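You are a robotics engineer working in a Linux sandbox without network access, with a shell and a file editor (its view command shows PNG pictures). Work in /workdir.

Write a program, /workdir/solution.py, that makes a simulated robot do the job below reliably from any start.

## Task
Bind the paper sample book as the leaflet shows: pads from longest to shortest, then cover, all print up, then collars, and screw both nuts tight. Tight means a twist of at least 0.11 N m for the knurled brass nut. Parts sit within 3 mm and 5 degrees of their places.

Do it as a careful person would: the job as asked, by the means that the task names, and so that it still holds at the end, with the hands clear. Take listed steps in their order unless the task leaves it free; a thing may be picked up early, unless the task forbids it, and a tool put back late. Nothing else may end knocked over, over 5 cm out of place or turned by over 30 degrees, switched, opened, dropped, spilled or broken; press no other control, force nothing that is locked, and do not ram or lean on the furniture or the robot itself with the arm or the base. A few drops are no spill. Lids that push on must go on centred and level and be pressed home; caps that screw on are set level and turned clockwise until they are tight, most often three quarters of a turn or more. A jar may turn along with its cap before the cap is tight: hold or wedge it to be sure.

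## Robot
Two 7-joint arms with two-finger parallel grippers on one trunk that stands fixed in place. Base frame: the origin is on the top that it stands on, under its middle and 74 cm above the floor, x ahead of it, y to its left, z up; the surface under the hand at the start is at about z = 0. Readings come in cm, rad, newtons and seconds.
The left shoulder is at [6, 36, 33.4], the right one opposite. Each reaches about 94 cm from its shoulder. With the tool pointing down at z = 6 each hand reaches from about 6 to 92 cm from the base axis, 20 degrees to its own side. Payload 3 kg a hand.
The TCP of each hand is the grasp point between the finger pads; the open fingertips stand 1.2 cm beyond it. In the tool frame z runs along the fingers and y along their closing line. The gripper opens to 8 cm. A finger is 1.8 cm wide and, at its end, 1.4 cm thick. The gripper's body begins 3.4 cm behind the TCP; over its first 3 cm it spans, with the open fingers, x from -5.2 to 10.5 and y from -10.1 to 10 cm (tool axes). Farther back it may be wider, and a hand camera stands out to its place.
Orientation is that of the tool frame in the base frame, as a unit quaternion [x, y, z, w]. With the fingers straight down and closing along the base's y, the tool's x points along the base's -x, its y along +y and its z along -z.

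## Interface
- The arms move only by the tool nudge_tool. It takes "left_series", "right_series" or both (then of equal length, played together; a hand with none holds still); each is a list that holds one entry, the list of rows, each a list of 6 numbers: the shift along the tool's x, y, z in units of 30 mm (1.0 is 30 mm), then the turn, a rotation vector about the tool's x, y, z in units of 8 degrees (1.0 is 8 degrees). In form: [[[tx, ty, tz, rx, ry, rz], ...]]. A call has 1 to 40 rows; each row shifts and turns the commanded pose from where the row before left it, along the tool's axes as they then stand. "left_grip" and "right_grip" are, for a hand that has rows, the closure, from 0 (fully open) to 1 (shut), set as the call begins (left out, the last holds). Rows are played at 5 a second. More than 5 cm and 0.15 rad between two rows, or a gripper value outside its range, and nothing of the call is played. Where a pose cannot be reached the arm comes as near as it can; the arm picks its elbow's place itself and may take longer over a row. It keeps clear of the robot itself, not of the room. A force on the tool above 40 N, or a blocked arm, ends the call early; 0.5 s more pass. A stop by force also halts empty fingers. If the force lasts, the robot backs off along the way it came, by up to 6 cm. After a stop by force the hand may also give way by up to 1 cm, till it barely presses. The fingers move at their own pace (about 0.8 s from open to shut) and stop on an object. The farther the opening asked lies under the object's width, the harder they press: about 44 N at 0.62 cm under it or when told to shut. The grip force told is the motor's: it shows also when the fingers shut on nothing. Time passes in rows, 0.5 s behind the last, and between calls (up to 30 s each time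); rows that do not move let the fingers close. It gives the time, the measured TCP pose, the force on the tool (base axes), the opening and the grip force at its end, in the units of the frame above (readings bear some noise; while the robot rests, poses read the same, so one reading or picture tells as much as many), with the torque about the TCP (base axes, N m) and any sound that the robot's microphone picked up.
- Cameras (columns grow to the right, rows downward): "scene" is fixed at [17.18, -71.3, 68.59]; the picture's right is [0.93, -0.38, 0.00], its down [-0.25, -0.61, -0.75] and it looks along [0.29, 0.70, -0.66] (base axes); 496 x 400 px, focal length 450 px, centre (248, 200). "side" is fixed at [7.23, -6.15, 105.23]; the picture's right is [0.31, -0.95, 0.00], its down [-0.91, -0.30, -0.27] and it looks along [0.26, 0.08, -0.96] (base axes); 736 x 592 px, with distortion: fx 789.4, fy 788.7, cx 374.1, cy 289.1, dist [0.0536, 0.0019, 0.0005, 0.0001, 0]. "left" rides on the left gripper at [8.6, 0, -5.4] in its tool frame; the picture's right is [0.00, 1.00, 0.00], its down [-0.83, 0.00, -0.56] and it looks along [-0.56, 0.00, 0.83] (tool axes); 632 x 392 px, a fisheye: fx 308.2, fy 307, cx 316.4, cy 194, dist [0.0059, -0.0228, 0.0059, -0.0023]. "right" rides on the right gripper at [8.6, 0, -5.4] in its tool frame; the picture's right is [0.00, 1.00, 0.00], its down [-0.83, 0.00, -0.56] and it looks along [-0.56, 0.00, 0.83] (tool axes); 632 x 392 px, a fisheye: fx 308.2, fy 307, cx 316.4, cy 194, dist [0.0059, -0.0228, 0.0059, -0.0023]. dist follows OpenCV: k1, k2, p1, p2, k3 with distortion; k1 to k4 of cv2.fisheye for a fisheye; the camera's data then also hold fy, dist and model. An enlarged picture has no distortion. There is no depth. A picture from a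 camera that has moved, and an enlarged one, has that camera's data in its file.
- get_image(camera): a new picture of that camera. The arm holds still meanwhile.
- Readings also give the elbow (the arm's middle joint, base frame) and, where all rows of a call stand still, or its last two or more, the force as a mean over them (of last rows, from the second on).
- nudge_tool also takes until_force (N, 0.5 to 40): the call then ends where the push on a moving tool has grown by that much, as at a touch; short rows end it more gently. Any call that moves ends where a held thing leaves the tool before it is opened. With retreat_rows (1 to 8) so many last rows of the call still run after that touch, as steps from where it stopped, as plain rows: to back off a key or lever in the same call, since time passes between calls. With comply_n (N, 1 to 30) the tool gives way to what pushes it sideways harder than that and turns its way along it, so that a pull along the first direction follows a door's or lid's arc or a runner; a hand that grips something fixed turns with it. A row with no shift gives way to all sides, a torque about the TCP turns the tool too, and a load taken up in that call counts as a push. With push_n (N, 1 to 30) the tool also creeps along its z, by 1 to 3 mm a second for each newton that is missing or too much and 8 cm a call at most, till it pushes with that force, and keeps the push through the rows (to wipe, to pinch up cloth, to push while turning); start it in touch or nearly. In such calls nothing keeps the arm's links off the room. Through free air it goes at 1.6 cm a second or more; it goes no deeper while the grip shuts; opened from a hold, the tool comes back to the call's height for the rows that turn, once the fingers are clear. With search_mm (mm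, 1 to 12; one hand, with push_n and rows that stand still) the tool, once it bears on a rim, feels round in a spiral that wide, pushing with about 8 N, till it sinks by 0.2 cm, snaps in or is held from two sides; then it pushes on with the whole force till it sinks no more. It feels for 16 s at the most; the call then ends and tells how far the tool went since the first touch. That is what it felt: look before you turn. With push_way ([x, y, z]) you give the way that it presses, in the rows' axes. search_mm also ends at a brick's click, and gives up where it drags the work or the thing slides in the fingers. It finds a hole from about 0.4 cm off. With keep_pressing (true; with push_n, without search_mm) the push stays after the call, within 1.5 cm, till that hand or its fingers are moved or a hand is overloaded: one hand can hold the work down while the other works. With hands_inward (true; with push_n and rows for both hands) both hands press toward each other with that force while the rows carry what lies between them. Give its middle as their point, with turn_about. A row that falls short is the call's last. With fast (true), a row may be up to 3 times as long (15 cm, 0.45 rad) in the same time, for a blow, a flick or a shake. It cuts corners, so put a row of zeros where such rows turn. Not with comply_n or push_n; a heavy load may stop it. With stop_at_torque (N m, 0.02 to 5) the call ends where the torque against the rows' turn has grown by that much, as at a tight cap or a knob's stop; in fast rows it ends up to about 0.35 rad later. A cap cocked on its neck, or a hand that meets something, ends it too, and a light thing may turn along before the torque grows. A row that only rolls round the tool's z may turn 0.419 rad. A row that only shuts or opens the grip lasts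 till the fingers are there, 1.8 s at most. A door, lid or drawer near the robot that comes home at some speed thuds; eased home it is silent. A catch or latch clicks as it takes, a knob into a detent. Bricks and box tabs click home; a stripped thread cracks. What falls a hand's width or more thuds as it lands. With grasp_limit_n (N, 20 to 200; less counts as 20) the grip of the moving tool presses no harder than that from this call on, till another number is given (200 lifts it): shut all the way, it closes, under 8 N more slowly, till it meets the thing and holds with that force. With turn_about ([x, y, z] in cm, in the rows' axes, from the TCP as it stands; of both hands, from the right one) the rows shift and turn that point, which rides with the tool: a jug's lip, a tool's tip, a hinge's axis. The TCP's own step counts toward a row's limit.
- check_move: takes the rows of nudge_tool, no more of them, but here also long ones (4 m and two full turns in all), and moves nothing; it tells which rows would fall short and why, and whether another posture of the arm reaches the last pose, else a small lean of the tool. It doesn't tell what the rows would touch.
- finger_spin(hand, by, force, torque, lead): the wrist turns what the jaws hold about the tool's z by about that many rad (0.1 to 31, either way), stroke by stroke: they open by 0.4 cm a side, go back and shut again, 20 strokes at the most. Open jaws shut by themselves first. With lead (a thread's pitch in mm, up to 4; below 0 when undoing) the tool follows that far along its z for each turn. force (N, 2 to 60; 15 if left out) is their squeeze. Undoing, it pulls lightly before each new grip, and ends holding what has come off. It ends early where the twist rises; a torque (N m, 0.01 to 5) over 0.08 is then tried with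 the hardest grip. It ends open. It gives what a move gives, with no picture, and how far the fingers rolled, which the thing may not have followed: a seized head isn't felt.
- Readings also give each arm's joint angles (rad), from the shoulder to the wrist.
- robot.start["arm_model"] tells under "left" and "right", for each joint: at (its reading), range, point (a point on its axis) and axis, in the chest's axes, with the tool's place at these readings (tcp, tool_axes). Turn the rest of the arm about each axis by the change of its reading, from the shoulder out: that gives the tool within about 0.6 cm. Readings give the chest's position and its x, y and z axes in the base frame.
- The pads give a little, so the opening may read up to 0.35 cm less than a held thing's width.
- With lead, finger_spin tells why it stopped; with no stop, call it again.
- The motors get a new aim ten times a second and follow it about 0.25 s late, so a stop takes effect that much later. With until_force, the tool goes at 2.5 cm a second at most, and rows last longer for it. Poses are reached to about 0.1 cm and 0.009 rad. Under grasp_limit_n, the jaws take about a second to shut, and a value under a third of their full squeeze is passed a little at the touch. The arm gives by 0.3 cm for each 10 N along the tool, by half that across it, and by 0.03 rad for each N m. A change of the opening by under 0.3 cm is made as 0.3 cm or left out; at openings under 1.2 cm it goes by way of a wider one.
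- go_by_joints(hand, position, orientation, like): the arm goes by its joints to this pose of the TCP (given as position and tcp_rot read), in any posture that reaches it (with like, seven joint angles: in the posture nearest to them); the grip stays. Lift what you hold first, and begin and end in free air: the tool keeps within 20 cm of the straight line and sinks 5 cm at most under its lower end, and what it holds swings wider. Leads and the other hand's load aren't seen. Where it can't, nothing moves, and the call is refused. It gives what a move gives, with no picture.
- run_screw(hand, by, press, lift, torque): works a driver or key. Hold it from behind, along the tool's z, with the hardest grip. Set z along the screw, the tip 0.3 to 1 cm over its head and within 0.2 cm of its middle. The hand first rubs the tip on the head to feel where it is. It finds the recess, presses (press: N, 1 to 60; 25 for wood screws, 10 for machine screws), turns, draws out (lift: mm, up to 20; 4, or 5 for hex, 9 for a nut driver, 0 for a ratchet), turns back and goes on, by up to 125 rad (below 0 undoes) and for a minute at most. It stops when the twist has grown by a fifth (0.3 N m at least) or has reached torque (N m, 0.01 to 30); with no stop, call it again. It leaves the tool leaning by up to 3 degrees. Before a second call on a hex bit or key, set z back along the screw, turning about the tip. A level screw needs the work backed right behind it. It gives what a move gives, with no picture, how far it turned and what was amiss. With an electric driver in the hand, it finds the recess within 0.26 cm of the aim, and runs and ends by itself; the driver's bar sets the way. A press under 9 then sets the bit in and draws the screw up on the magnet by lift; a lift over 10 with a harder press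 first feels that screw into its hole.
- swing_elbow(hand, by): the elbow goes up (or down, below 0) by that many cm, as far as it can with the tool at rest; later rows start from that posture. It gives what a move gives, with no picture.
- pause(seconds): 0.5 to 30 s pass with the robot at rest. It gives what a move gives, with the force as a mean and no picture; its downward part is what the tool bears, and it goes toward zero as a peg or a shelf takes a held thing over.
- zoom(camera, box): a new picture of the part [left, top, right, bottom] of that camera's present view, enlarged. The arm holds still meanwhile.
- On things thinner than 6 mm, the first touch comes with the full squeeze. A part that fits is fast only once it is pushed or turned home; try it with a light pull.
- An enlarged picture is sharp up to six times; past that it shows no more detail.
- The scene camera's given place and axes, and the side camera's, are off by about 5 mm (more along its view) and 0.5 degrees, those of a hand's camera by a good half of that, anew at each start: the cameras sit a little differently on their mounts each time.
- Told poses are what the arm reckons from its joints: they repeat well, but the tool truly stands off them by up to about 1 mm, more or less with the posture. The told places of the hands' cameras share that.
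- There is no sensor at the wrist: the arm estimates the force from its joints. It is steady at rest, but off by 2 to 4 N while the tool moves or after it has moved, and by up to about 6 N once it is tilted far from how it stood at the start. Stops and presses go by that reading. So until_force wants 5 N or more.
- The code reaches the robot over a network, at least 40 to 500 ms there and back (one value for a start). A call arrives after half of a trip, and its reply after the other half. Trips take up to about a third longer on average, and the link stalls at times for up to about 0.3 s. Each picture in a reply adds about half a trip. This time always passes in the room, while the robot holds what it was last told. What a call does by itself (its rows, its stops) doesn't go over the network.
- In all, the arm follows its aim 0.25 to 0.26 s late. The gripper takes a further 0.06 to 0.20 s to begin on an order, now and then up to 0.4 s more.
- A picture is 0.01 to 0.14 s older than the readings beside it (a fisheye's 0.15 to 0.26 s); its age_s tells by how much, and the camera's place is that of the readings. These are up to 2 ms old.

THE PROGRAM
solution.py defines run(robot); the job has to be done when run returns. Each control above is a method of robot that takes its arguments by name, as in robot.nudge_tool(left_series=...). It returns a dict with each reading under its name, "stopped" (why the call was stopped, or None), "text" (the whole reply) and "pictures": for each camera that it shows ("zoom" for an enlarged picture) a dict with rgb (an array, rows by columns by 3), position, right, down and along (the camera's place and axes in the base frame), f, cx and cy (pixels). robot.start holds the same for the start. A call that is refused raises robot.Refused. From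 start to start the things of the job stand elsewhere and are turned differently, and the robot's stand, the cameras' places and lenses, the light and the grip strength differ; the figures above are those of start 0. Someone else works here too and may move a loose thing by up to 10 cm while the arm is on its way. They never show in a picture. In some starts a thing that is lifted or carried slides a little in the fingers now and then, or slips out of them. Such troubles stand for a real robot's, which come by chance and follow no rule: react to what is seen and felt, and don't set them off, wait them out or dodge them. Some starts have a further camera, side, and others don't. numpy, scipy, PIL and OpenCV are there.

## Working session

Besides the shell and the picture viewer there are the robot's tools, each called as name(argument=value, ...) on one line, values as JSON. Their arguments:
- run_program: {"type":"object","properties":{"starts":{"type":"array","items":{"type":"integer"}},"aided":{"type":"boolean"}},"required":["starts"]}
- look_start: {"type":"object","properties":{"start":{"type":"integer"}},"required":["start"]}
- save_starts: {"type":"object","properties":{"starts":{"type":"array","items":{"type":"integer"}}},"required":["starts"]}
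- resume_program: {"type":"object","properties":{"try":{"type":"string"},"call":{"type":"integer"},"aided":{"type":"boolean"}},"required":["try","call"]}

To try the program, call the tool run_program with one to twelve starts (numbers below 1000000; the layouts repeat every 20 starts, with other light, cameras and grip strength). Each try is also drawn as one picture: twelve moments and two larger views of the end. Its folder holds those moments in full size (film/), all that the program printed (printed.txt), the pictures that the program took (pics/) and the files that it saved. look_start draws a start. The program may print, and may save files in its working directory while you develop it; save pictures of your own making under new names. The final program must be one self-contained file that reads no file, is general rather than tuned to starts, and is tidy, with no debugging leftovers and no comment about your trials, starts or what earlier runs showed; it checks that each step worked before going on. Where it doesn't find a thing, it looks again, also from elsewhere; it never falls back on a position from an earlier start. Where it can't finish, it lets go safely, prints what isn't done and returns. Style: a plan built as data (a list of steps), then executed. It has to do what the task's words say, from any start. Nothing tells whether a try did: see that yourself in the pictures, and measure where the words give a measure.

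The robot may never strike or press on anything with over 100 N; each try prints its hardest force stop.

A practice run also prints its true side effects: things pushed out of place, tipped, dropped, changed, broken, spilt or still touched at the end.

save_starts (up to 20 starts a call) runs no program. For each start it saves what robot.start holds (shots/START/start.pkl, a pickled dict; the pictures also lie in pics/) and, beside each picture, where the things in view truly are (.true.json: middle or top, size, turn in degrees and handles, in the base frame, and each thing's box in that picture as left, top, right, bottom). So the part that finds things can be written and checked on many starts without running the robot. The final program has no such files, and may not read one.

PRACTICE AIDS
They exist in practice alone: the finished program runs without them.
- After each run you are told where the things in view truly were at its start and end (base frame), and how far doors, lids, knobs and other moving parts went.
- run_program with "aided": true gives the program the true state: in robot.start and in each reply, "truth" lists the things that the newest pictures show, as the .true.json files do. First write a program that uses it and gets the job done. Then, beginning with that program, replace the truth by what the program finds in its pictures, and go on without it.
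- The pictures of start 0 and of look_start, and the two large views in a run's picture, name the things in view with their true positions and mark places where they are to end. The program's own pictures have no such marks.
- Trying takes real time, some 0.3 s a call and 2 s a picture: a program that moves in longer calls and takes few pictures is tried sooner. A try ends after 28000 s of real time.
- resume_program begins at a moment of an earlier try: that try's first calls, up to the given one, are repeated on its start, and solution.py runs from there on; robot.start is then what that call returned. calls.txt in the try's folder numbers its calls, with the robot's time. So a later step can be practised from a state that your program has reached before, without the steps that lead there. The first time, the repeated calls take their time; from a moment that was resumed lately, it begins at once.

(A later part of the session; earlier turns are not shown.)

```bash
cd /workdir && ls && wc -l src/*.py && cat build.py
```

```text
build.py
dev.py
head0.py
head1.py
kin.py
lg.py
ls.sh
mont.py
mounts.pkl
pics
pk.py
runs
shots
solution.py
src
start0
strip.py
t1.py
t2.py
t3.py
t4.py
t5.py
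t6.py
t7.py
t8.py
t9.py
v
vu.py
   92 src/a_geometry.py
   85 src/b_shapes.py
  126 src/c_things.py
  240 src/d_vision.py
  201 src/e_hands.py
  311 src/f_bench.py
  395 src/g_job.py
  116 src/z_debug.py
 1566 total
"""build.py [final] [key=value ...] [exp=file]"""
import glob,sys
src=''.join(open(f).read() for f in sorted(glob.glob('/workdir/src/[a-y]_*.py')))
if 'final' not in sys.argv:
    kv=dict(a.split('=',1) for a in sys.argv[1:] if '=' in a); exp=kv.pop('exp',None)
    cfg=''.join('_CFG[%r] = %s\n'%(k,repr(v) if k=='resume' else v) for k,v in kv.items())
    src+=open('/workdir/src/z_debug.py').read().replace('#CFG#',cfg)
    if exp: src+=open(exp).read()
compile(src,'solution.py','exec'); open('/workdir/solution.py','w').write(src); print(len(src.splitlines()),'lines')
```

```bash
cd /workdir && cat src/a_geometry.py src/b_shapes.py src/c_things.py
```

```text
"""Bind the paper sample book: stack pads and cover on the posts, add the collars, screw the nuts tight.

All lengths are in cm. Everything is located with the hand cameras, by fitting edge models of
the known parts to the pictures. The left hand assembles; the right hand steadies the book and
fetches what the left cannot reach.
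"""
import itertools
from collections import namedtuple
from functools import cached_property

import cv2
import numpy as np
from scipy.spatial.transform import Rotation

X, Y, Z = np.eye(3)


# ---------------------------------------------------------------------------------- geometry

def turn(axis, degrees):
    return Rotation.from_rotvec(np.radians(degrees) * np.asarray(axis, float)).as_matrix()


def rotvec(R):
    return Rotation.from_matrix(R).as_rotvec()


def unit(v):
    return v / np.maximum(np.linalg.norm(v, axis=-1, keepdims=True), 1e-9)


def angle_between(a, b):
    return np.degrees(np.arccos(np.clip(unit(a) @ unit(b), -1, 1)))


def heading(v):
    return np.degrees(np.arctan2(v[1], v[0]))


def wrap(degrees, middle=0.0):
    return (degrees - middle + 180) % 360 - 180 + middle


def aligning(a, b):
    """The smallest rotation that turns direction a into direction b."""
    return turn(unit(np.cross(a, b) + 1e-7 * Y), angle_between(a, b))


def pointing_down(yaw, pitch=0.0):
    """Tool axes. At yaw 0 the camera is toward -x; pitch leans the wrist away from the camera."""
    return turn(Z, yaw) @ np.diag([-1.0, 1.0, -1.0]) @ turn(Y, pitch)


def box_corners(half):
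    return np.array(list(itertools.product((-1, 1), repeat=3))) * half


class Pose:
    def __init__(self, p=(0, 0, 0), R=np.eye(3)):
        self.p, self.R = np.array(p, float), np.array(R, float)

    def __matmul__(self, other):
        if isinstance(other, Pose):
            return Pose(self @ other.p, self.R @ other.R)
        return np.asarray(other, float) @ self.R.T + self.p

    @property
    def inverse(self):
        return Pose(-self.R.T @ self.p, self.R.T)

    @property
    def yaw(self):
        return heading(self.R[:, 0])

    @property
    def tilt(self):
        return angle_between(self.R[:, 2], Z)

    def shifted(self, by):
        return Pose(self.p + by, self.R)

    def at_height(self, z):
        return Pose([self.p[0], self.p[1], z], self.R)

    def turned(self, R, about):
        return Pose(about + R @ (self.p - about), R @ self.R)


def level(p, yaw):
    return Pose(p, turn(Z, yaw))


# ------------------------------------------------------------------------------------ shapes
# A shape lists, in its own frame, points on the edges that an eye may see, with their directions.

def segment(a, b, spacing):
    a, b = np.array(a, float), np.array(b, float)
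    n = max(1, round(np.linalg.norm(b - a) / spacing))
    points = a + (b - a) * ((np.arange(n) + 0.5) / n)[:, None]
    return np.hstack([points, np.tile(unit(b - a), (n, 1))])


def circle(centre, radius, n):
    t = (np.arange(n) + 0.5) * 2 * np.pi / n
    c, s, o = np.cos(t), np.sin(t), np.zeros(n)
    return np.column_stack([centre[0] + radius * c, centre[1] + radius * s, centre[2] + o, -s, c, o])


class Shape:
    def visible_edges(self, eye):
        edges = self.edges(eye)
        steps = np.geomspace(0.05, 2.0, 16)[:, None, None]
        sight = edges[:, :3] + steps * unit(eye - edges[:, :3])
        return edges[~self.contains(sight).any(axis=0)]


class Slab(Shape):
    """A box about its middle, long along x, with through holes."""

    def __init__(self, length, width, thickness, holes=()):
        self.half = np.array([length, width, thickness]) / 2
        self.holes = np.array(holes, float).reshape(-1, 2)
        a, b, c = self.half
        corners = [(a, b), (-a, b), (-a, -b), (a, -b), (a, b)]
        spacing = max(0.3, (length + width) / 80)
        parts = [segment((*p, z), (*q, z), spacing) for z in (c, -c) for p, q in zip(corners, corners[1:])]
        parts += [circle((*h, z), HOLE_RADIUS, 20) for z in (c, -c) for h in self.holes]
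        self.outline = np.vstack(parts)

    def edges(self, eye):
        return self.outline

    def contains(self, points):
        inside = (np.abs(points) < self.half - 0.008).all(axis=-1)
        for hole in self.holes:
            inside &= np.linalg.norm(points[..., :2] - hole, axis=-1) > HOLE_RADIUS + 0.008
        return inside


class Turned(Shape):
    """A solid of revolution about z, from a rising (z, radius) profile, bored from below."""

    def __init__(self, profile, bore=0.0, bore_top=-np.inf):
        self.z, self.r = np.array(profile, float).T
        self.bore, self.bore_top = bore, bore_top
        self.half = np.array([self.r.max(), self.r.max(), np.ptp(self.z) / 2])
        rings = list(profile) + [(z, bore) for z in self.z[[0, -1]] if z <= bore_top]
        self.rings = np.vstack([circle((0, 0, z), r, int(12 + 28 * r)) for z, r in rings])

    def edges(self, eye):
        parts = [self.rings]
        for z0, z1, r0, r1 in zip(self.z, self.z[1:], self.r, self.r[1:]):
            if r0 == r1 and np.hypot(*eye[:2]) > r0:
                half_angle = np.arccos(r0 / np.hypot(*eye[:2]))
                for t in np.arctan2(eye[1], eye[0]) + np.array([-half_angle, half_angle]):
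                    x, y = r0 * np.cos(t), r0 * np.sin(t)
                    parts.append(segment((x, y, z0), (x, y, z1), 0.12))
        return np.vstack(parts)

    def contains(self, points):
        r, z = np.linalg.norm(points[..., :2], axis=-1), points[..., 2]
        bored = (r < self.bore + 0.008) & (z < self.bore_top + 0.01)
        return (r < np.interp(z, self.z, self.r) - 0.008) & (z > self.z[0]) & (z < self.z[-1]) & ~bored


class Group(Shape):
    def __init__(self, *members):
        self.members = members
        self.half = np.max([shape.half + np.abs(offset) for shape, offset in members], axis=0)

    def edges(self, eye):
        return np.vstack([s.edges(eye - o) + np.r_[o, 0, 0, 0] for s, o in self.members])

    def contains(self, points):
        return np.any([s.contains(points - o) for s, o in self.members], axis=0)


# ------------------------------------------------------------------------------------ things
# Sheets have x toward their holes and z out of their print; collars and nuts have z up.
# The book's frame lies midway between the tips of its posts, with x toward that end.

SHEET_WIDTH = 5.6
HOLE_RADIUS = 0.3
HOLE_INSET = 1.2
POST_OFFSETS = (1.8, -1.8)
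POST_LENGTH = 6.8
THREAD_LENGTH = 1.25
THREAD_PITCH = 0.08
NUT_SLIP_ON = 0.5
BOARD_TOP = 0.8
RAIL_TOP = 1.6
MAT_TOP = 0.3
TIP_HEIGHT = 7.5
LEAFLET_SLOPE = 63

PADS = [("purple pad", 19.6, (121, 64, 134)), ("blue pad", 18.2, (32, 70, 132)),
        ("green pad", 16.8, (43, 129, 48)), ("yellow pad", 15.4, (202, 161, 17)),
        ("orange pad", 14.0, (197, 96, 14)), ("red pad", 12.6, (155, 29, 18)),
        ("pink pad", 11.2, (215, 131, 130)), ("white pad", 9.8, (177, 164, 135))]
BLACK, WHITE, GREEN = (46, 43, 35), (190, 180, 155), (42, 67, 45)
WOOD, BRASS, STEEL = (160, 128, 83), (175, 128, 45), (140, 125, 97)

COLLAR = Turned([(-0.4, 0.75), (0.4, 0.75)], bore=0.29, bore_top=0.4)
NUT = Turned([(-0.72, 0.65), (-0.52, 0.65), (-0.42, 0.9), (0.62, 0.9), (0.72, 0.8)], bore=0.275, bore_top=0.3)
PAD_BOARD = Slab(33, 22, BOARD_TOP)
MIDDLE_SLOTS = (-4.3, 4.3)
COVER_SLOT = 8.5

Block = namedtuple("Block", "pose half radius")
Block.__doc__ = "An obstacle: a box with rounded corners that reaches down from its top without end."


def post_tip(length):
    return Turned([(-length, 0.245), (-0.1, 0.245), (0.0, 0.15)])


class Thing:
    """Something on the table. `seat` is its place in the book's frame, and it is `bound` once it sits there."""

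    def __init__(self, name, shape, colour, height, fittings=()):
        self.name, self.shape, self.colour, self.height, self.fittings = name, shape, colour, height, fittings
        self.half = shape.half
        self.pose = self.seat = None
        self.bound = False
        self.tried_grasps = []

    @property
    def is_round(self):
        return isinstance(self.shape, Turned)

    @property
    def mouth(self):
        """Where a post enters from below; for a sheet, the point midway between its holes."""
        return np.array([0 if self.is_round else self.half[0] - HOLE_INSET, 0, -self.half[2]])

    @property
    def corners(self):
        return box_corners(self.half)

    @cached_property
    def grid(self):
        """Points all over its top and its underside."""
        return np.array(list(itertools.product(*[np.linspace(-h, h, int(2.8 * h) + 2) for h in self.half])))

    def lean(self, R):
        """Degrees by which a collar or nut with these axes is off upright."""
        tilt = angle_between(R[:, 2], Z)
        return min(tilt, 180 - tilt) if self.shape is COLLAR else tilt

    def depth(self, R):
        """How far a collar or nut with these axes reaches below its middle."""
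        return self.half[2] * abs(R[2, 2]) + self.half[0] * np.hypot(*R[:2, 2])

    def blocks(self):
        if self.is_round:
            R = self.pose.R
            along = self.half[0] * abs(R[2, 2]) + self.half[2] * np.hypot(*R[:2, 2])
            half = np.array([along, self.half[0], self.depth(R)])
            return [Block(level(self.pose.p, heading(R[:, 2])), half, half[:2].min() * abs(R[2, 2]) ** 8)]
        return [Block(self.pose, self.half, 0.0)] + [
            Block(self.pose @ Pose((x, y, 0)), np.array([a, b, top - self.half[2]]), 0.0)
            for x, y, a, b, top in self.fittings]


def sheet(name, length, thickness, colour):
    holes = [(length / 2 - HOLE_INSET, y) for y in POST_OFFSETS]
    return Thing(name, Slab(length, SHEET_WIDTH, thickness, holes), colour, RAIL_TOP + thickness / 2)


def pad_board():
    return Thing("pad board", PAD_BOARD, WOOD, BOARD_TOP / 2, [(0, y, 16.5, 0.4, RAIL_TOP) for y in (-3.2, 3.2)])


def cover_board():
    rails = [(COVER_SLOT + x, 0, 0.4, 3.5, RAIL_TOP) for x in (-1.6, 1.6)]
    pegs = [(x, 0, 0.2, 0.2, 1.3) for x in (-11.0, -7.2, -3.4, 0.4)]
    return Thing("cover board", Slab(27, 7.5, BOARD_TOP), WOOD, BOARD_TOP / 2, rails + pegs)


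def distances(blocks, points, padding=0.0):
    """How far each point is from the table and the blocks, these widened by the padding."""
    nearest = points[..., 2].copy()
    for pose, half, radius in blocks:
        local = (points - pose.p) @ pose.R
        beyond = np.abs(local[..., :2]) - half[:2] + radius
        beside = np.linalg.norm(np.maximum(beyond, 0), axis=-1) + np.minimum(beyond.max(axis=-1), 0) - radius - padding
        above = local[..., 2] - half[2]
        outside = np.hypot(np.maximum(beside, 0), np.maximum(above, 0))
        nearest = np.minimum(nearest, outside + np.minimum(np.maximum(beside, above), 0))
    return nearest


def surface_heights(blocks, places):
    """The height of the topmost surface at each of the places."""
    heights = np.zeros(len(places))
    for pose, half, _ in blocks:
        top, normal = pose @ (half[2] * Z), pose.R[:, 2]
        spots = places + np.outer((top - places) @ normal / normal[2], Z)
        inside = (np.abs((spots - top) @ pose.R[:, :2]) < half[:2]).all(axis=1)
        heights = np.maximum(heights, spots[:, 2] * inside)
    return heights
```

```bash
cd /workdir && cat src/d_vision.py src/e_hands.py
```

```text
# ------------------------------------------------------------------------------------ vision

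Match = namedtuple("Match", "pose score")


class View:
    """A picture with its camera. `free` marks the pixels that the hand itself does not cover."""

    def __init__(self, rgb, camera, focal, centre, dist=None):
        self.rgb, self.camera, self.focal, self.centre, self.dist = rgb, camera, focal, centre, dist
        self.free = np.ones(rgb.shape[:2], np.uint8)

    def project(self, points):
        d = (np.asarray(points, float) - self.camera.p) @ self.camera.R
        if self.dist is None:
            return self.centre + self.focal * d[..., :2] / np.maximum(d[..., 2:], 0.05)
        theta = np.arctan2(np.linalg.norm(d[..., :2], axis=-1, keepdims=True), d[..., 2:])
        theta = np.minimum(theta, 1.4)
        bent = theta * (1 + sum(k * theta ** (2 * i + 2) for i, k in enumerate(self.dist)))
        return self.centre + self.focal * bent * unit(d[..., :2])

    def scale_at(self, point):
        """Pixels per cm."""
        across = self.project(point + 0.1 * self.camera.R[:, :2].T) - self.project(point)
        return 10 * np.linalg.norm(across, axis=1).min()

    def point_at(self, pixel, z):
        ray = self.camera.R @ np.append((pixel - self.centre) / self.focal, 1)
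        return self.camera.p + ray * (z - self.camera.p[2]) / ray[2]

    @staticmethod
    def sample(image, pixels):
        if len(pixels) == 0:
            return np.zeros(0)
        grid = np.asarray(pixels, np.float32).reshape(len(pixels), -1, 2)
        values = cv2.remap(image, grid[..., 0], grid[..., 1], cv2.INTER_LINEAR)
        return values.reshape(np.shape(pixels)[:-1] + image.shape[2:])

    def sees(self, points):
        return self.sample(self.free, self.project(points)) > 0

    def cover(self, corners):
        """Mark what lies within the outline of these points as hidden."""
        outline = cv2.convexHull(np.clip(self.project(corners), -4000, 4000).astype(np.int32))
        cv2.fillConvexPoly(self.free, outline, 0)

    def without(self, outlines):
        view = View(self.rgb, self.camera, self.focal, self.centre, self.dist)
        view.free = self.free.copy()
        for corners in outlines:
            view.cover(corners)
        return view

    def from_above(self, middle, size, scale):
        """The same sight as a camera that looks straight down would have it, at so many pixels per cm."""
        camera = Pose(self.camera.p, np.diag([1.0, -1.0, -1.0]))
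        width, height = (np.array(size) * scale).astype(int)
        centre = np.array([width, height]) / 2 - scale * ((middle - camera.p) @ camera.R)[:2]
        u, v = np.meshgrid(np.arange(width) - width / 2, np.arange(height) - height / 2)
        pixels = self.project(middle + (u[..., None] * X - v[..., None] * Y) / scale)
        blur = 0.4 * self.scale_at(middle) / scale
        rgb = cv2.GaussianBlur(self.rgb, (0, 0), blur) if blur > 0.5 else self.rgb
        view = View(self.sample(rgb, pixels), camera, np.full(2, scale * (camera.p[2] - middle[2])), centre)
        view.free = self.sample(self.free, pixels)
        return view

    @cached_property
    def edge_field(self):
        """Squared colour gradient, as a vector at twice its angle so that the sign drops out."""
        image = cv2.GaussianBlur(np.log(self.rgb.astype(np.float32) + 20), (0, 0), 0.9)
        grey = image.mean(axis=2, keepdims=True)
        image = grey + 1.6 * (image - grey)
        gx, gy = (cv2.Sobel(image, cv2.CV_32F, *d, scale=1 / 8) for d in ((1, 0), (0, 1)))
        field = np.dstack([(gx * gx - gy * gy).sum(axis=2), 2 * (gx * gy).sum(axis=2)])
        return field * cv2.erode(self.free, np.ones((7, 7), np.uint8))[..., None]

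    @cached_property
    def faint(self):
        """The gradient of an edge that is just worth noticing."""
        strength = np.sqrt(np.linalg.norm(self.edge_field, axis=2))
        return max(0.012, 2.5 * np.median(strength[strength > 0]))

    @cached_property
    def soft_field(self):
        """The edge field with all clear edges made alike, and a little blurred."""
        field = self.edge_field / (np.linalg.norm(self.edge_field, axis=2, keepdims=True) + self.faint ** 2)
        return cv2.split(cv2.GaussianBlur(field, (0, 0), 1.2))

    @cached_property
    def tints(self):
        return tint(self.rgb)

    def colour_contrast(self, thing, pose):
        """How much more a flat thing's colour shows just inside its outline than just outside; 1 at most."""
        t = np.linspace(-1, 1, 15)
        rim = np.array([(a, b, 0) for side in (-1, 1) for s in t for a, b in ((side, s), (s, side))])
        shares = []
        for margin in (-0.6, 1.0):
            spots = pose @ (rim * (thing.half + margin))
            alike = likeness(self.sample(self.tints, self.project(spots)), thing.colour)
            shares.append(np.average(alike, weights=self.sees(spots) + 1e-6))
        return shares[0] - 0.5 * shares[1]

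    def drawn(self, shape, pose, anywhere=False):
        """The shape's visible edge points, their pixels and their normals in the picture."""
        edges = shape.visible_edges(pose.inverse @ self.camera.p)
        if not anywhere:
            edges = edges[self.sees(pose @ edges[:, :3])]
        points = pose @ edges[:, :3]
        pixels = self.project(points)
        along = unit(self.project(points + 0.02 * edges[:, 3:] @ pose.R.T) - pixels)
        return points, pixels, along[:, ::-1] * [1, -1]

    def nearest_edges(self, pixels, normals, reach):
        """Offsets along the normals to the likeliest edges within reach pixels, and how clear they are."""
        offsets = np.linspace(-reach, reach, 2 * int(reach + 1) + 1)
        field = self.sample(self.edge_field, pixels[:, None] + offsets[:, None] * normals[:, None])
        strength = np.sqrt(np.maximum(0, (field * doubled(normals)[:, None]).sum(axis=2)))
        before, here, after = strength[:, :-2], strength[:, 1:-1], strength[:, 2:]
        clarity = here ** 2 / (here ** 2 + self.faint ** 2) * ((here >= before) & (here > after))
        best = (clarity * here ** 0.25 * np.exp(-1.5 * (offsets[1:-1] / reach) ** 2)).argmax(axis=1)
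        at = np.arange(len(pixels)), best
        vertex = 0.5 * (before[at] - after[at]) / np.minimum(before[at] - 2 * here[at] + after[at], -1e-9)
        return offsets[best + 1] + np.clip(vertex, -0.5, 0.5) * (offsets[1] - offsets[0]), clarity[at]


def doubled(normals):
    return np.column_stack([normals[:, 0] ** 2 - normals[:, 1] ** 2, 2 * normals[:, 0] * normals[:, 1]])


def two_directions(normals):
    """Split edge points into those that run along the outline's main direction and the others."""
    directions = doubled(normals)
    major = directions @ directions.mean(axis=0) > 0
    return [major, ~major] if 0 < major.sum() < len(major) else [major | True] * 2


def tint(rgb):
    """Two axes of hue and, counting for less, one of brightness."""
    weights = np.array([[0.71, -0.71, 0], [0.41, 0.41, -0.82], [0.07, 0.07, 0.07]], np.float32)
    return np.log(np.asarray(rgb, np.float32) + 20) @ weights.T


def likeness(tints, colour):
    return np.exp(-0.5 * ((tints - tint(colour)) ** 2).sum(axis=-1) / 0.15 ** 2)


def fit(views, shape, pose, freedom, reach, axes=np.eye(3)):
    """Move the shape onto the edges in the views.

    freedom: the expected error of the given pose along (cm) and about (degrees) the axes.
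    reach: how far (cm) to look for edges at first. The score is the share of edges confirmed.
    """
    stiffness = 1 / np.r_[freedom[:3], np.radians(freedom[3:])] ** 2
    scales = [view.scale_at(pose.p) for view in views]
    moved, score = np.zeros(6), 0.0
    for width in np.repeat(np.geomspace(max(reach, 0.07), 0.07, 4), 3):
        normal, gradient, confirmed = np.diag(stiffness), -stiffness * moved, []
        for view, scale in zip(views, scales):
            points, pixels, normals = view.drawn(shape, pose)
            if len(points) < 12:
                continue
            span = max(width * scale, 2.5)
            offsets, clarity = view.nearest_edges(pixels, normals, span)
            motions = [a for a in axes.T] + [np.cross(a, points - pose.p) for a in axes.T]
            J = np.column_stack([((view.project(points + 1e-3 * m) - pixels) * normals).sum(axis=1) * 1e3
                                 for m in motions])
            weights = clarity / (1 + (2.5 * offsets / span) ** 2) / (0.5 * span) ** 2
            normal, gradient = normal + J.T @ (weights[:, None] * J), gradient + J.T @ (weights * offsets)
            close = clarity * np.exp(-0.5 * (offsets / max(0.035 * scale, 1.0)) ** 2)
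            confirmed.append(0.5 * close.mean() + 0.5 * min(close[group].mean() for group in two_directions(normals)))
        if not confirmed:
            return Match(pose, 0.0)
        step = np.linalg.solve(normal, gradient)
        moved += step
        pose = Pose(pose.p + axes @ step[:3], Rotation.from_rotvec(axes @ step[3:]).as_matrix() @ pose.R)
        score = float(np.mean(confirmed))
    return Match(pose, score)


def sweep(view, shape, pose, colour=None):
    """Slide the shape, at the height and turn of the pose, over a view from above; gives a score for each pixel.

    Edges of both directions have to be there, so that a mere straight line scores low.
    """
    _, pixels, normals = view.drawn(shape, pose, anywhere=True)
    offsets = np.round(pixels - view.project(pose.p)).astype(int)
    half = np.abs(offsets).max() + 5
    directions, agreement = doubled(normals), []
    for group in two_directions(normals):
        kernel = np.zeros((2 * half + 1, 2 * half + 1, 2), np.float32)
        np.add.at(kernel, (offsets[group, 1] + half, offsets[group, 0] + half), directions[group] / group.sum())
        agreement.append(sum(correlate(*pair) for pair in zip(view.soft_field, cv2.split(kernel))))
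    score = 0.65 * np.minimum(*agreement) + 0.35 * np.maximum(*agreement)
    if colour is not None:
        body = np.zeros(kernel.shape[:2], np.float32)
        cv2.fillConvexPoly(body, cv2.convexHull((offsets + half).astype(np.int32)), 1)
        ring = cv2.dilate(body, np.ones((11, 11))) - body
        score += 0.35 * correlate(likeness(view.tints, colour) * view.free, body / body.sum() - 0.5 * ring / ring.sum())
    return score


def correlate(image, kernel):
    return cv2.filter2D(image, -1, kernel, borderType=cv2.BORDER_CONSTANT)


def peak(view, score, pose):
    v, u = np.unravel_index(score.argmax(), score.shape)
    return Match(Pose(view.point_at(np.array([u, v]), pose.p[2]), pose.R), float(score[v, u]))


def search(view, shape, poses, colour, count, apart):
    """The likeliest places of the shape in a view from above; the poses give its heights and turns."""
    scores = np.array([sweep(view, shape, pose, colour) for pose in poses])
    score, index = scores.max(axis=0), scores.argmax(axis=0)
    found = []
    for _ in range(count):
        v, u = np.unravel_index(score.argmax(), score.shape)
        found.append(peak(view, score, poses[index[v, u]]))
        cv2.circle(score, (int(u), int(v)), int(apart * view.scale_at(poses[0].p)), -9, -1)
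    return found


def best_of(matches):
    return max(matches, key=lambda match: match.score)


def identify(views, shape, poses, freedom, play, good, axes=np.eye(3)):
    """Fit the shape from the first pose. Unless that turns out good, try all poses, each slid by up to `play` cm."""
    best = fit(views, shape, poses[0], freedom, 0.25, axes)
    if best.score >= good:
        return best
    size = 2 * (np.linalg.norm(shape.half) + play) + 1
    patch = views[0].from_above(poses[0].p, (size, size), np.clip(200 / size, 9, 26))
    near = np.zeros(patch.free.shape, np.float32)
    cv2.circle(near, (len(near) // 2,) * 2, int(play * len(near) / size), 1, -1)
    starts = sorted((peak(patch, sweep(patch, shape, pose) + near, pose) for pose in poses), key=lambda m: -m.score)
    return best_of([best] + [fit(views, shape, start.pose, freedom, 0.25, axes) for start in starts[:8]])


# ------------------------------------------------------------------------------------- hands

FINGER_REACH = 1.28
FINGER_HALF_WIDTH = 0.9
FULL_OPENING = 8.0


class Setback(Exception):
    """Something did not go as meant; the step begins again with a fresh look."""


def lofted(first, second, spacing):
    """Points on the faces of the solid between two sections, each given as (z, x from, x to, y from, y to)."""
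    counts = (np.maximum(np.abs(np.diff(first[1:])), np.abs(np.diff(second[1:])))[::2] / spacing).astype(int) + 2
    levels = np.linspace(first, second, int(abs(second[0] - first[0]) / (2 * spacing)) + 2)
    return np.array([(x, y, z) for k, (z, x0, x1, y0, y1) in enumerate(levels)
                     for i, x in enumerate(np.linspace(x0, x1, counts[0]))
                     for j, y in enumerate(np.linspace(y0, y1, counts[1]))
                     if k == 0 or i in (0, counts[0] - 1) or j in (0, counts[1] - 1)])


FINGER_PAD = lofted((FINGER_REACH, -0.9, 0.9, 0, 1.4), (-0.7, -0.9, 0.9, 0, 1.5), 0.4)
FINGER_LINK = lofted((-0.7, -0.9, 0.9, 0.3, 1.5), (-3.4, -1, 1, 1.5, 3.1), 0.8)
HAND_BODY = np.vstack([lofted((-3.0, -2.4, 2.4, -10.4, 10.4), (-8, -2.6, 2.6, -10.4, 10.4), 1.3),
                       lofted((-4.2, -5.6, -2, -2, 2), (-8.7, -5.6, -2, -2, 2), 1.2),
                       lofted((-4.8, 9.2, 10.4, -2.4, 2.4), (-6.1, 6.8, 11, -2.4, 2.4), 1.0),
                       lofted((-9, -5, 5, -5, 5), (-24, -6, 6, -6, 6), 3.5)])


def finger_parts(opening):
    return [(part + opening / 2 * Y) * [1, side, 1] for part in (FINGER_PAD, FINGER_LINK) for side in (1, -1)]


def finger_drop(pitch):
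    """How far the fingers' lowest corner lies under the TCP."""
    return FINGER_REACH * np.cos(np.radians(pitch)) + FINGER_HALF_WIDTH * abs(np.sin(np.radians(pitch)))


class Link:
    """The robot, with its latest readings."""

    def __init__(self, robot):
        self.robot, self.reading = robot, robot.start

    def call(self, control, **arguments):
        try:
            reply = getattr(self.robot, control)(**arguments)
        except self.robot.Refused as refusal:
            raise Setback(f"{control} was refused: {refusal}") from refusal
        if "left_position" in reply:
            self.reading = reply
        return reply


class Hand:
    """One arm with its gripper and camera. `aim` follows the commanded pose, `hold` is the load's pose in the tool."""

    def __init__(self, link, side, shoulder, middle_yaw):
        self.link, self.side, self.shoulder, self.middle_yaw = link, side, np.array(shoulder), middle_yaw
        self.aim = self.pose
        self.lens = link.reading["pictures"][side]
        axes = np.column_stack([self.lens["right"], self.lens["down"], self.lens["along"]])
        self.mount = self.pose.inverse @ Pose(self.lens["position"], Rotation.from_matrix(axes).as_matrix())
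        self.calibrated = False
        self.load = self.hold = self.posture = None

    def read(self, name):
        return self.link.reading[f"{self.side}_{name}"]

    @property
    def pose(self):
        return Pose(self.read("position"), Rotation.from_quat(self.read("tcp_rot")).as_matrix())

    @property
    def opening(self):
        return self.read("opening")

    def yaw_of(self, pose):
        """The tool's yaw, counted the way round that the wrist can go."""
        return wrap(heading(pose.R[:, 1]) - 90, self.middle_yaw)

    def strain(self, pose):
        """Grows as the wrist comes so near the shoulder that the arm can hardly fold enough."""
        return max(0, 31 - np.linalg.norm((pose @ (-20 * Z))[:2] - self.shoulder)) / 3

    def path(self, waypoints, step, swing=7.0):
        poses = []
        for a, b in zip([self.aim, *waypoints], waypoints):
            spin = self.yaw_of(b) - self.yaw_of(a)
            lean = rotvec(turn(Z, -spin) @ b.R @ a.R.T)
            n = int(max(np.linalg.norm(b.p - a.p) / step, np.hypot(spin, np.degrees(np.linalg.norm(lean))) / swing)) + 1
            poses += [Pose(a.p + t * (b.p - a.p), turn(Z, t * spin) @ Rotation.from_rotvec(t * lean).as_matrix() @ a.R)
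                      for t in np.arange(1, n + 1) / n]
        return poses

    def rows(self, poses):
        """Rows through the poses, and where they end; the rounding of each row is made up for in the next."""
        rows, at = [], self.aim
        for pose in poses:
            step = at.inverse @ pose
            shift, spin = np.round(step.p, 2), np.round(rotvec(step.R), 3)
            rows.append([float(v) for v in (*shift / 3, *np.degrees(spin) / 8)])
            at = at @ Pose(shift, Rotation.from_rotvec(spin).as_matrix())
        return rows, at

    def reaches(self, *waypoints):
        rows, _ = self.rows(self.path(waypoints, 60, 50))
        return "fall short" not in self.link.call("check_move", **{f"{self.side}_series": [rows]})["text"]

    def play(self, poses, opening=None, **options):
        """Go through the poses. False if a stop that the options ask for ended the move."""
        if opening is not None:
            options[f"{self.side}_grip"] = float(1 - opening / FULL_OPENING)
        for first in range(0, len(poses), 40):
            rows, end = self.rows(poses[first:first + 40])
            stopped = self.link.call("nudge_tool", **{f"{self.side}_series": [rows]}, **options)["stopped"]
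            astray = np.linalg.norm(self.pose.p - end.p) > 0.8
            self.aim = self.pose if stopped or astray else end
            if self.load and (self.opening < 0.35 or "left the tool" in (stopped or "")):
                self.lose_load()
            if stopped and ("until_force" in options or "stop_at_torque" in options):
                return False
            if stopped or astray:
                raise Setback(f"the {self.side} hand did not get through: {stopped or 'it fell short'}")
        return True

    def lose_load(self):
        thing, last_seen, self.load = self.load, self.pose @ self.hold, None
        thing.pose = level(last_seen.p, last_seen.yaw).at_height(thing.height)
        raise Setback(f"the {thing.name} slipped out of the fingers")

    def move(self, *waypoints, step=3.0, **options):
        return self.play(self.path(waypoints, step), **options)

    def feel(self, goal, step=0.12, force=6.5):
        """Go slowly toward the goal until something is in the way; gives how far short of it the tool is."""
        for _ in range(3):
            start = self.aim
            if self.move(goal, step=step, until_force=force):
                return 0.0
            if np.linalg.norm(self.aim.p - start.p) < 0.15:
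                break
        return float(np.linalg.norm(self.aim.p - goal.p))

    def settle(self, goal, point=(0, 0, 0), tolerance=0.05):
        """Go to the goal and trim the aim until this point of the tool is where it should be."""
        self.move(goal, goal, step=1.5)
        for gain in (0.7, 0.5, 0.4, 0.3, 0.3, 0.3):
            error = goal @ point - self.pose @ point
            if np.hypot(*error[:2]) < tolerance and abs(error[2]) < 0.12:
                break
            trimmed = self.aim.shifted(gain * error)
            self.move(trimmed, trimmed)

    def open(self, opening):
        self.load = None
        self.move(self.aim, opening=opening)

    def close(self, force):
        self.move(self.aim, opening=0.0, grasp_limit_n=force)

    def keep_posture(self):
        """Called at one and the same pose each time: undoes any drift of the elbow since the first call."""
        joints = np.array(self.read("joint angles"))
        if self.posture is None:
            self.posture = joints
        elif np.abs(joints - self.posture).max() > 0.2:
            self.link.call("go_by_joints", hand=self.side, position=self.aim.p.tolist(), like=self.posture.tolist(),
                           orientation=Rotation.from_matrix(self.aim.R).as_quat().tolist())
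            self.aim = self.pose

    def view_of(self, picture, pose):
        focal = np.array([picture["f"], picture.get("fy", picture["f"])])
        centre = np.array([picture["cx"], picture["cy"]]) - 0.5
        view = View(picture["rgb"], pose @ self.mount, focal, centre, picture.get("dist"))
        for part in finger_parts(self.opening):
            view.cover(pose @ part)
        return view

    def lens_at(self, pose):
        """The camera's geometry with the tool at this pose, for planning."""
        return self.view_of(self.lens, pose)

    def look(self, points=None):
        """The camera's whole picture, or an enlarged one of the part that holds the points."""
        if points is None:
            picture = self.link.call("get_image", camera=self.side)["pictures"][self.side]
        else:
            picture = self.link.call("zoom", camera=self.side, box=self.box_around(points))["pictures"]["zoom"]
        view = self.view_of(picture, self.pose)
        view.free[view.rgb.max(axis=2) < 5] = 0
        return view

    def box_around(self, points):
        pixels = self.lens_at(self.pose).project(points)
        size = np.array(self.lens["rgb"].shape[1::-1])
        middle = np.clip((pixels.min(axis=0) + pixels.max(axis=0)) / 2, 12, size - 12)
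        half = np.minimum(np.maximum(np.ptp(pixels, axis=0) / 2 + 8, 45), np.minimum(middle, size - middle))
        return [int(v) for v in (*middle - half, *middle + half)]
```

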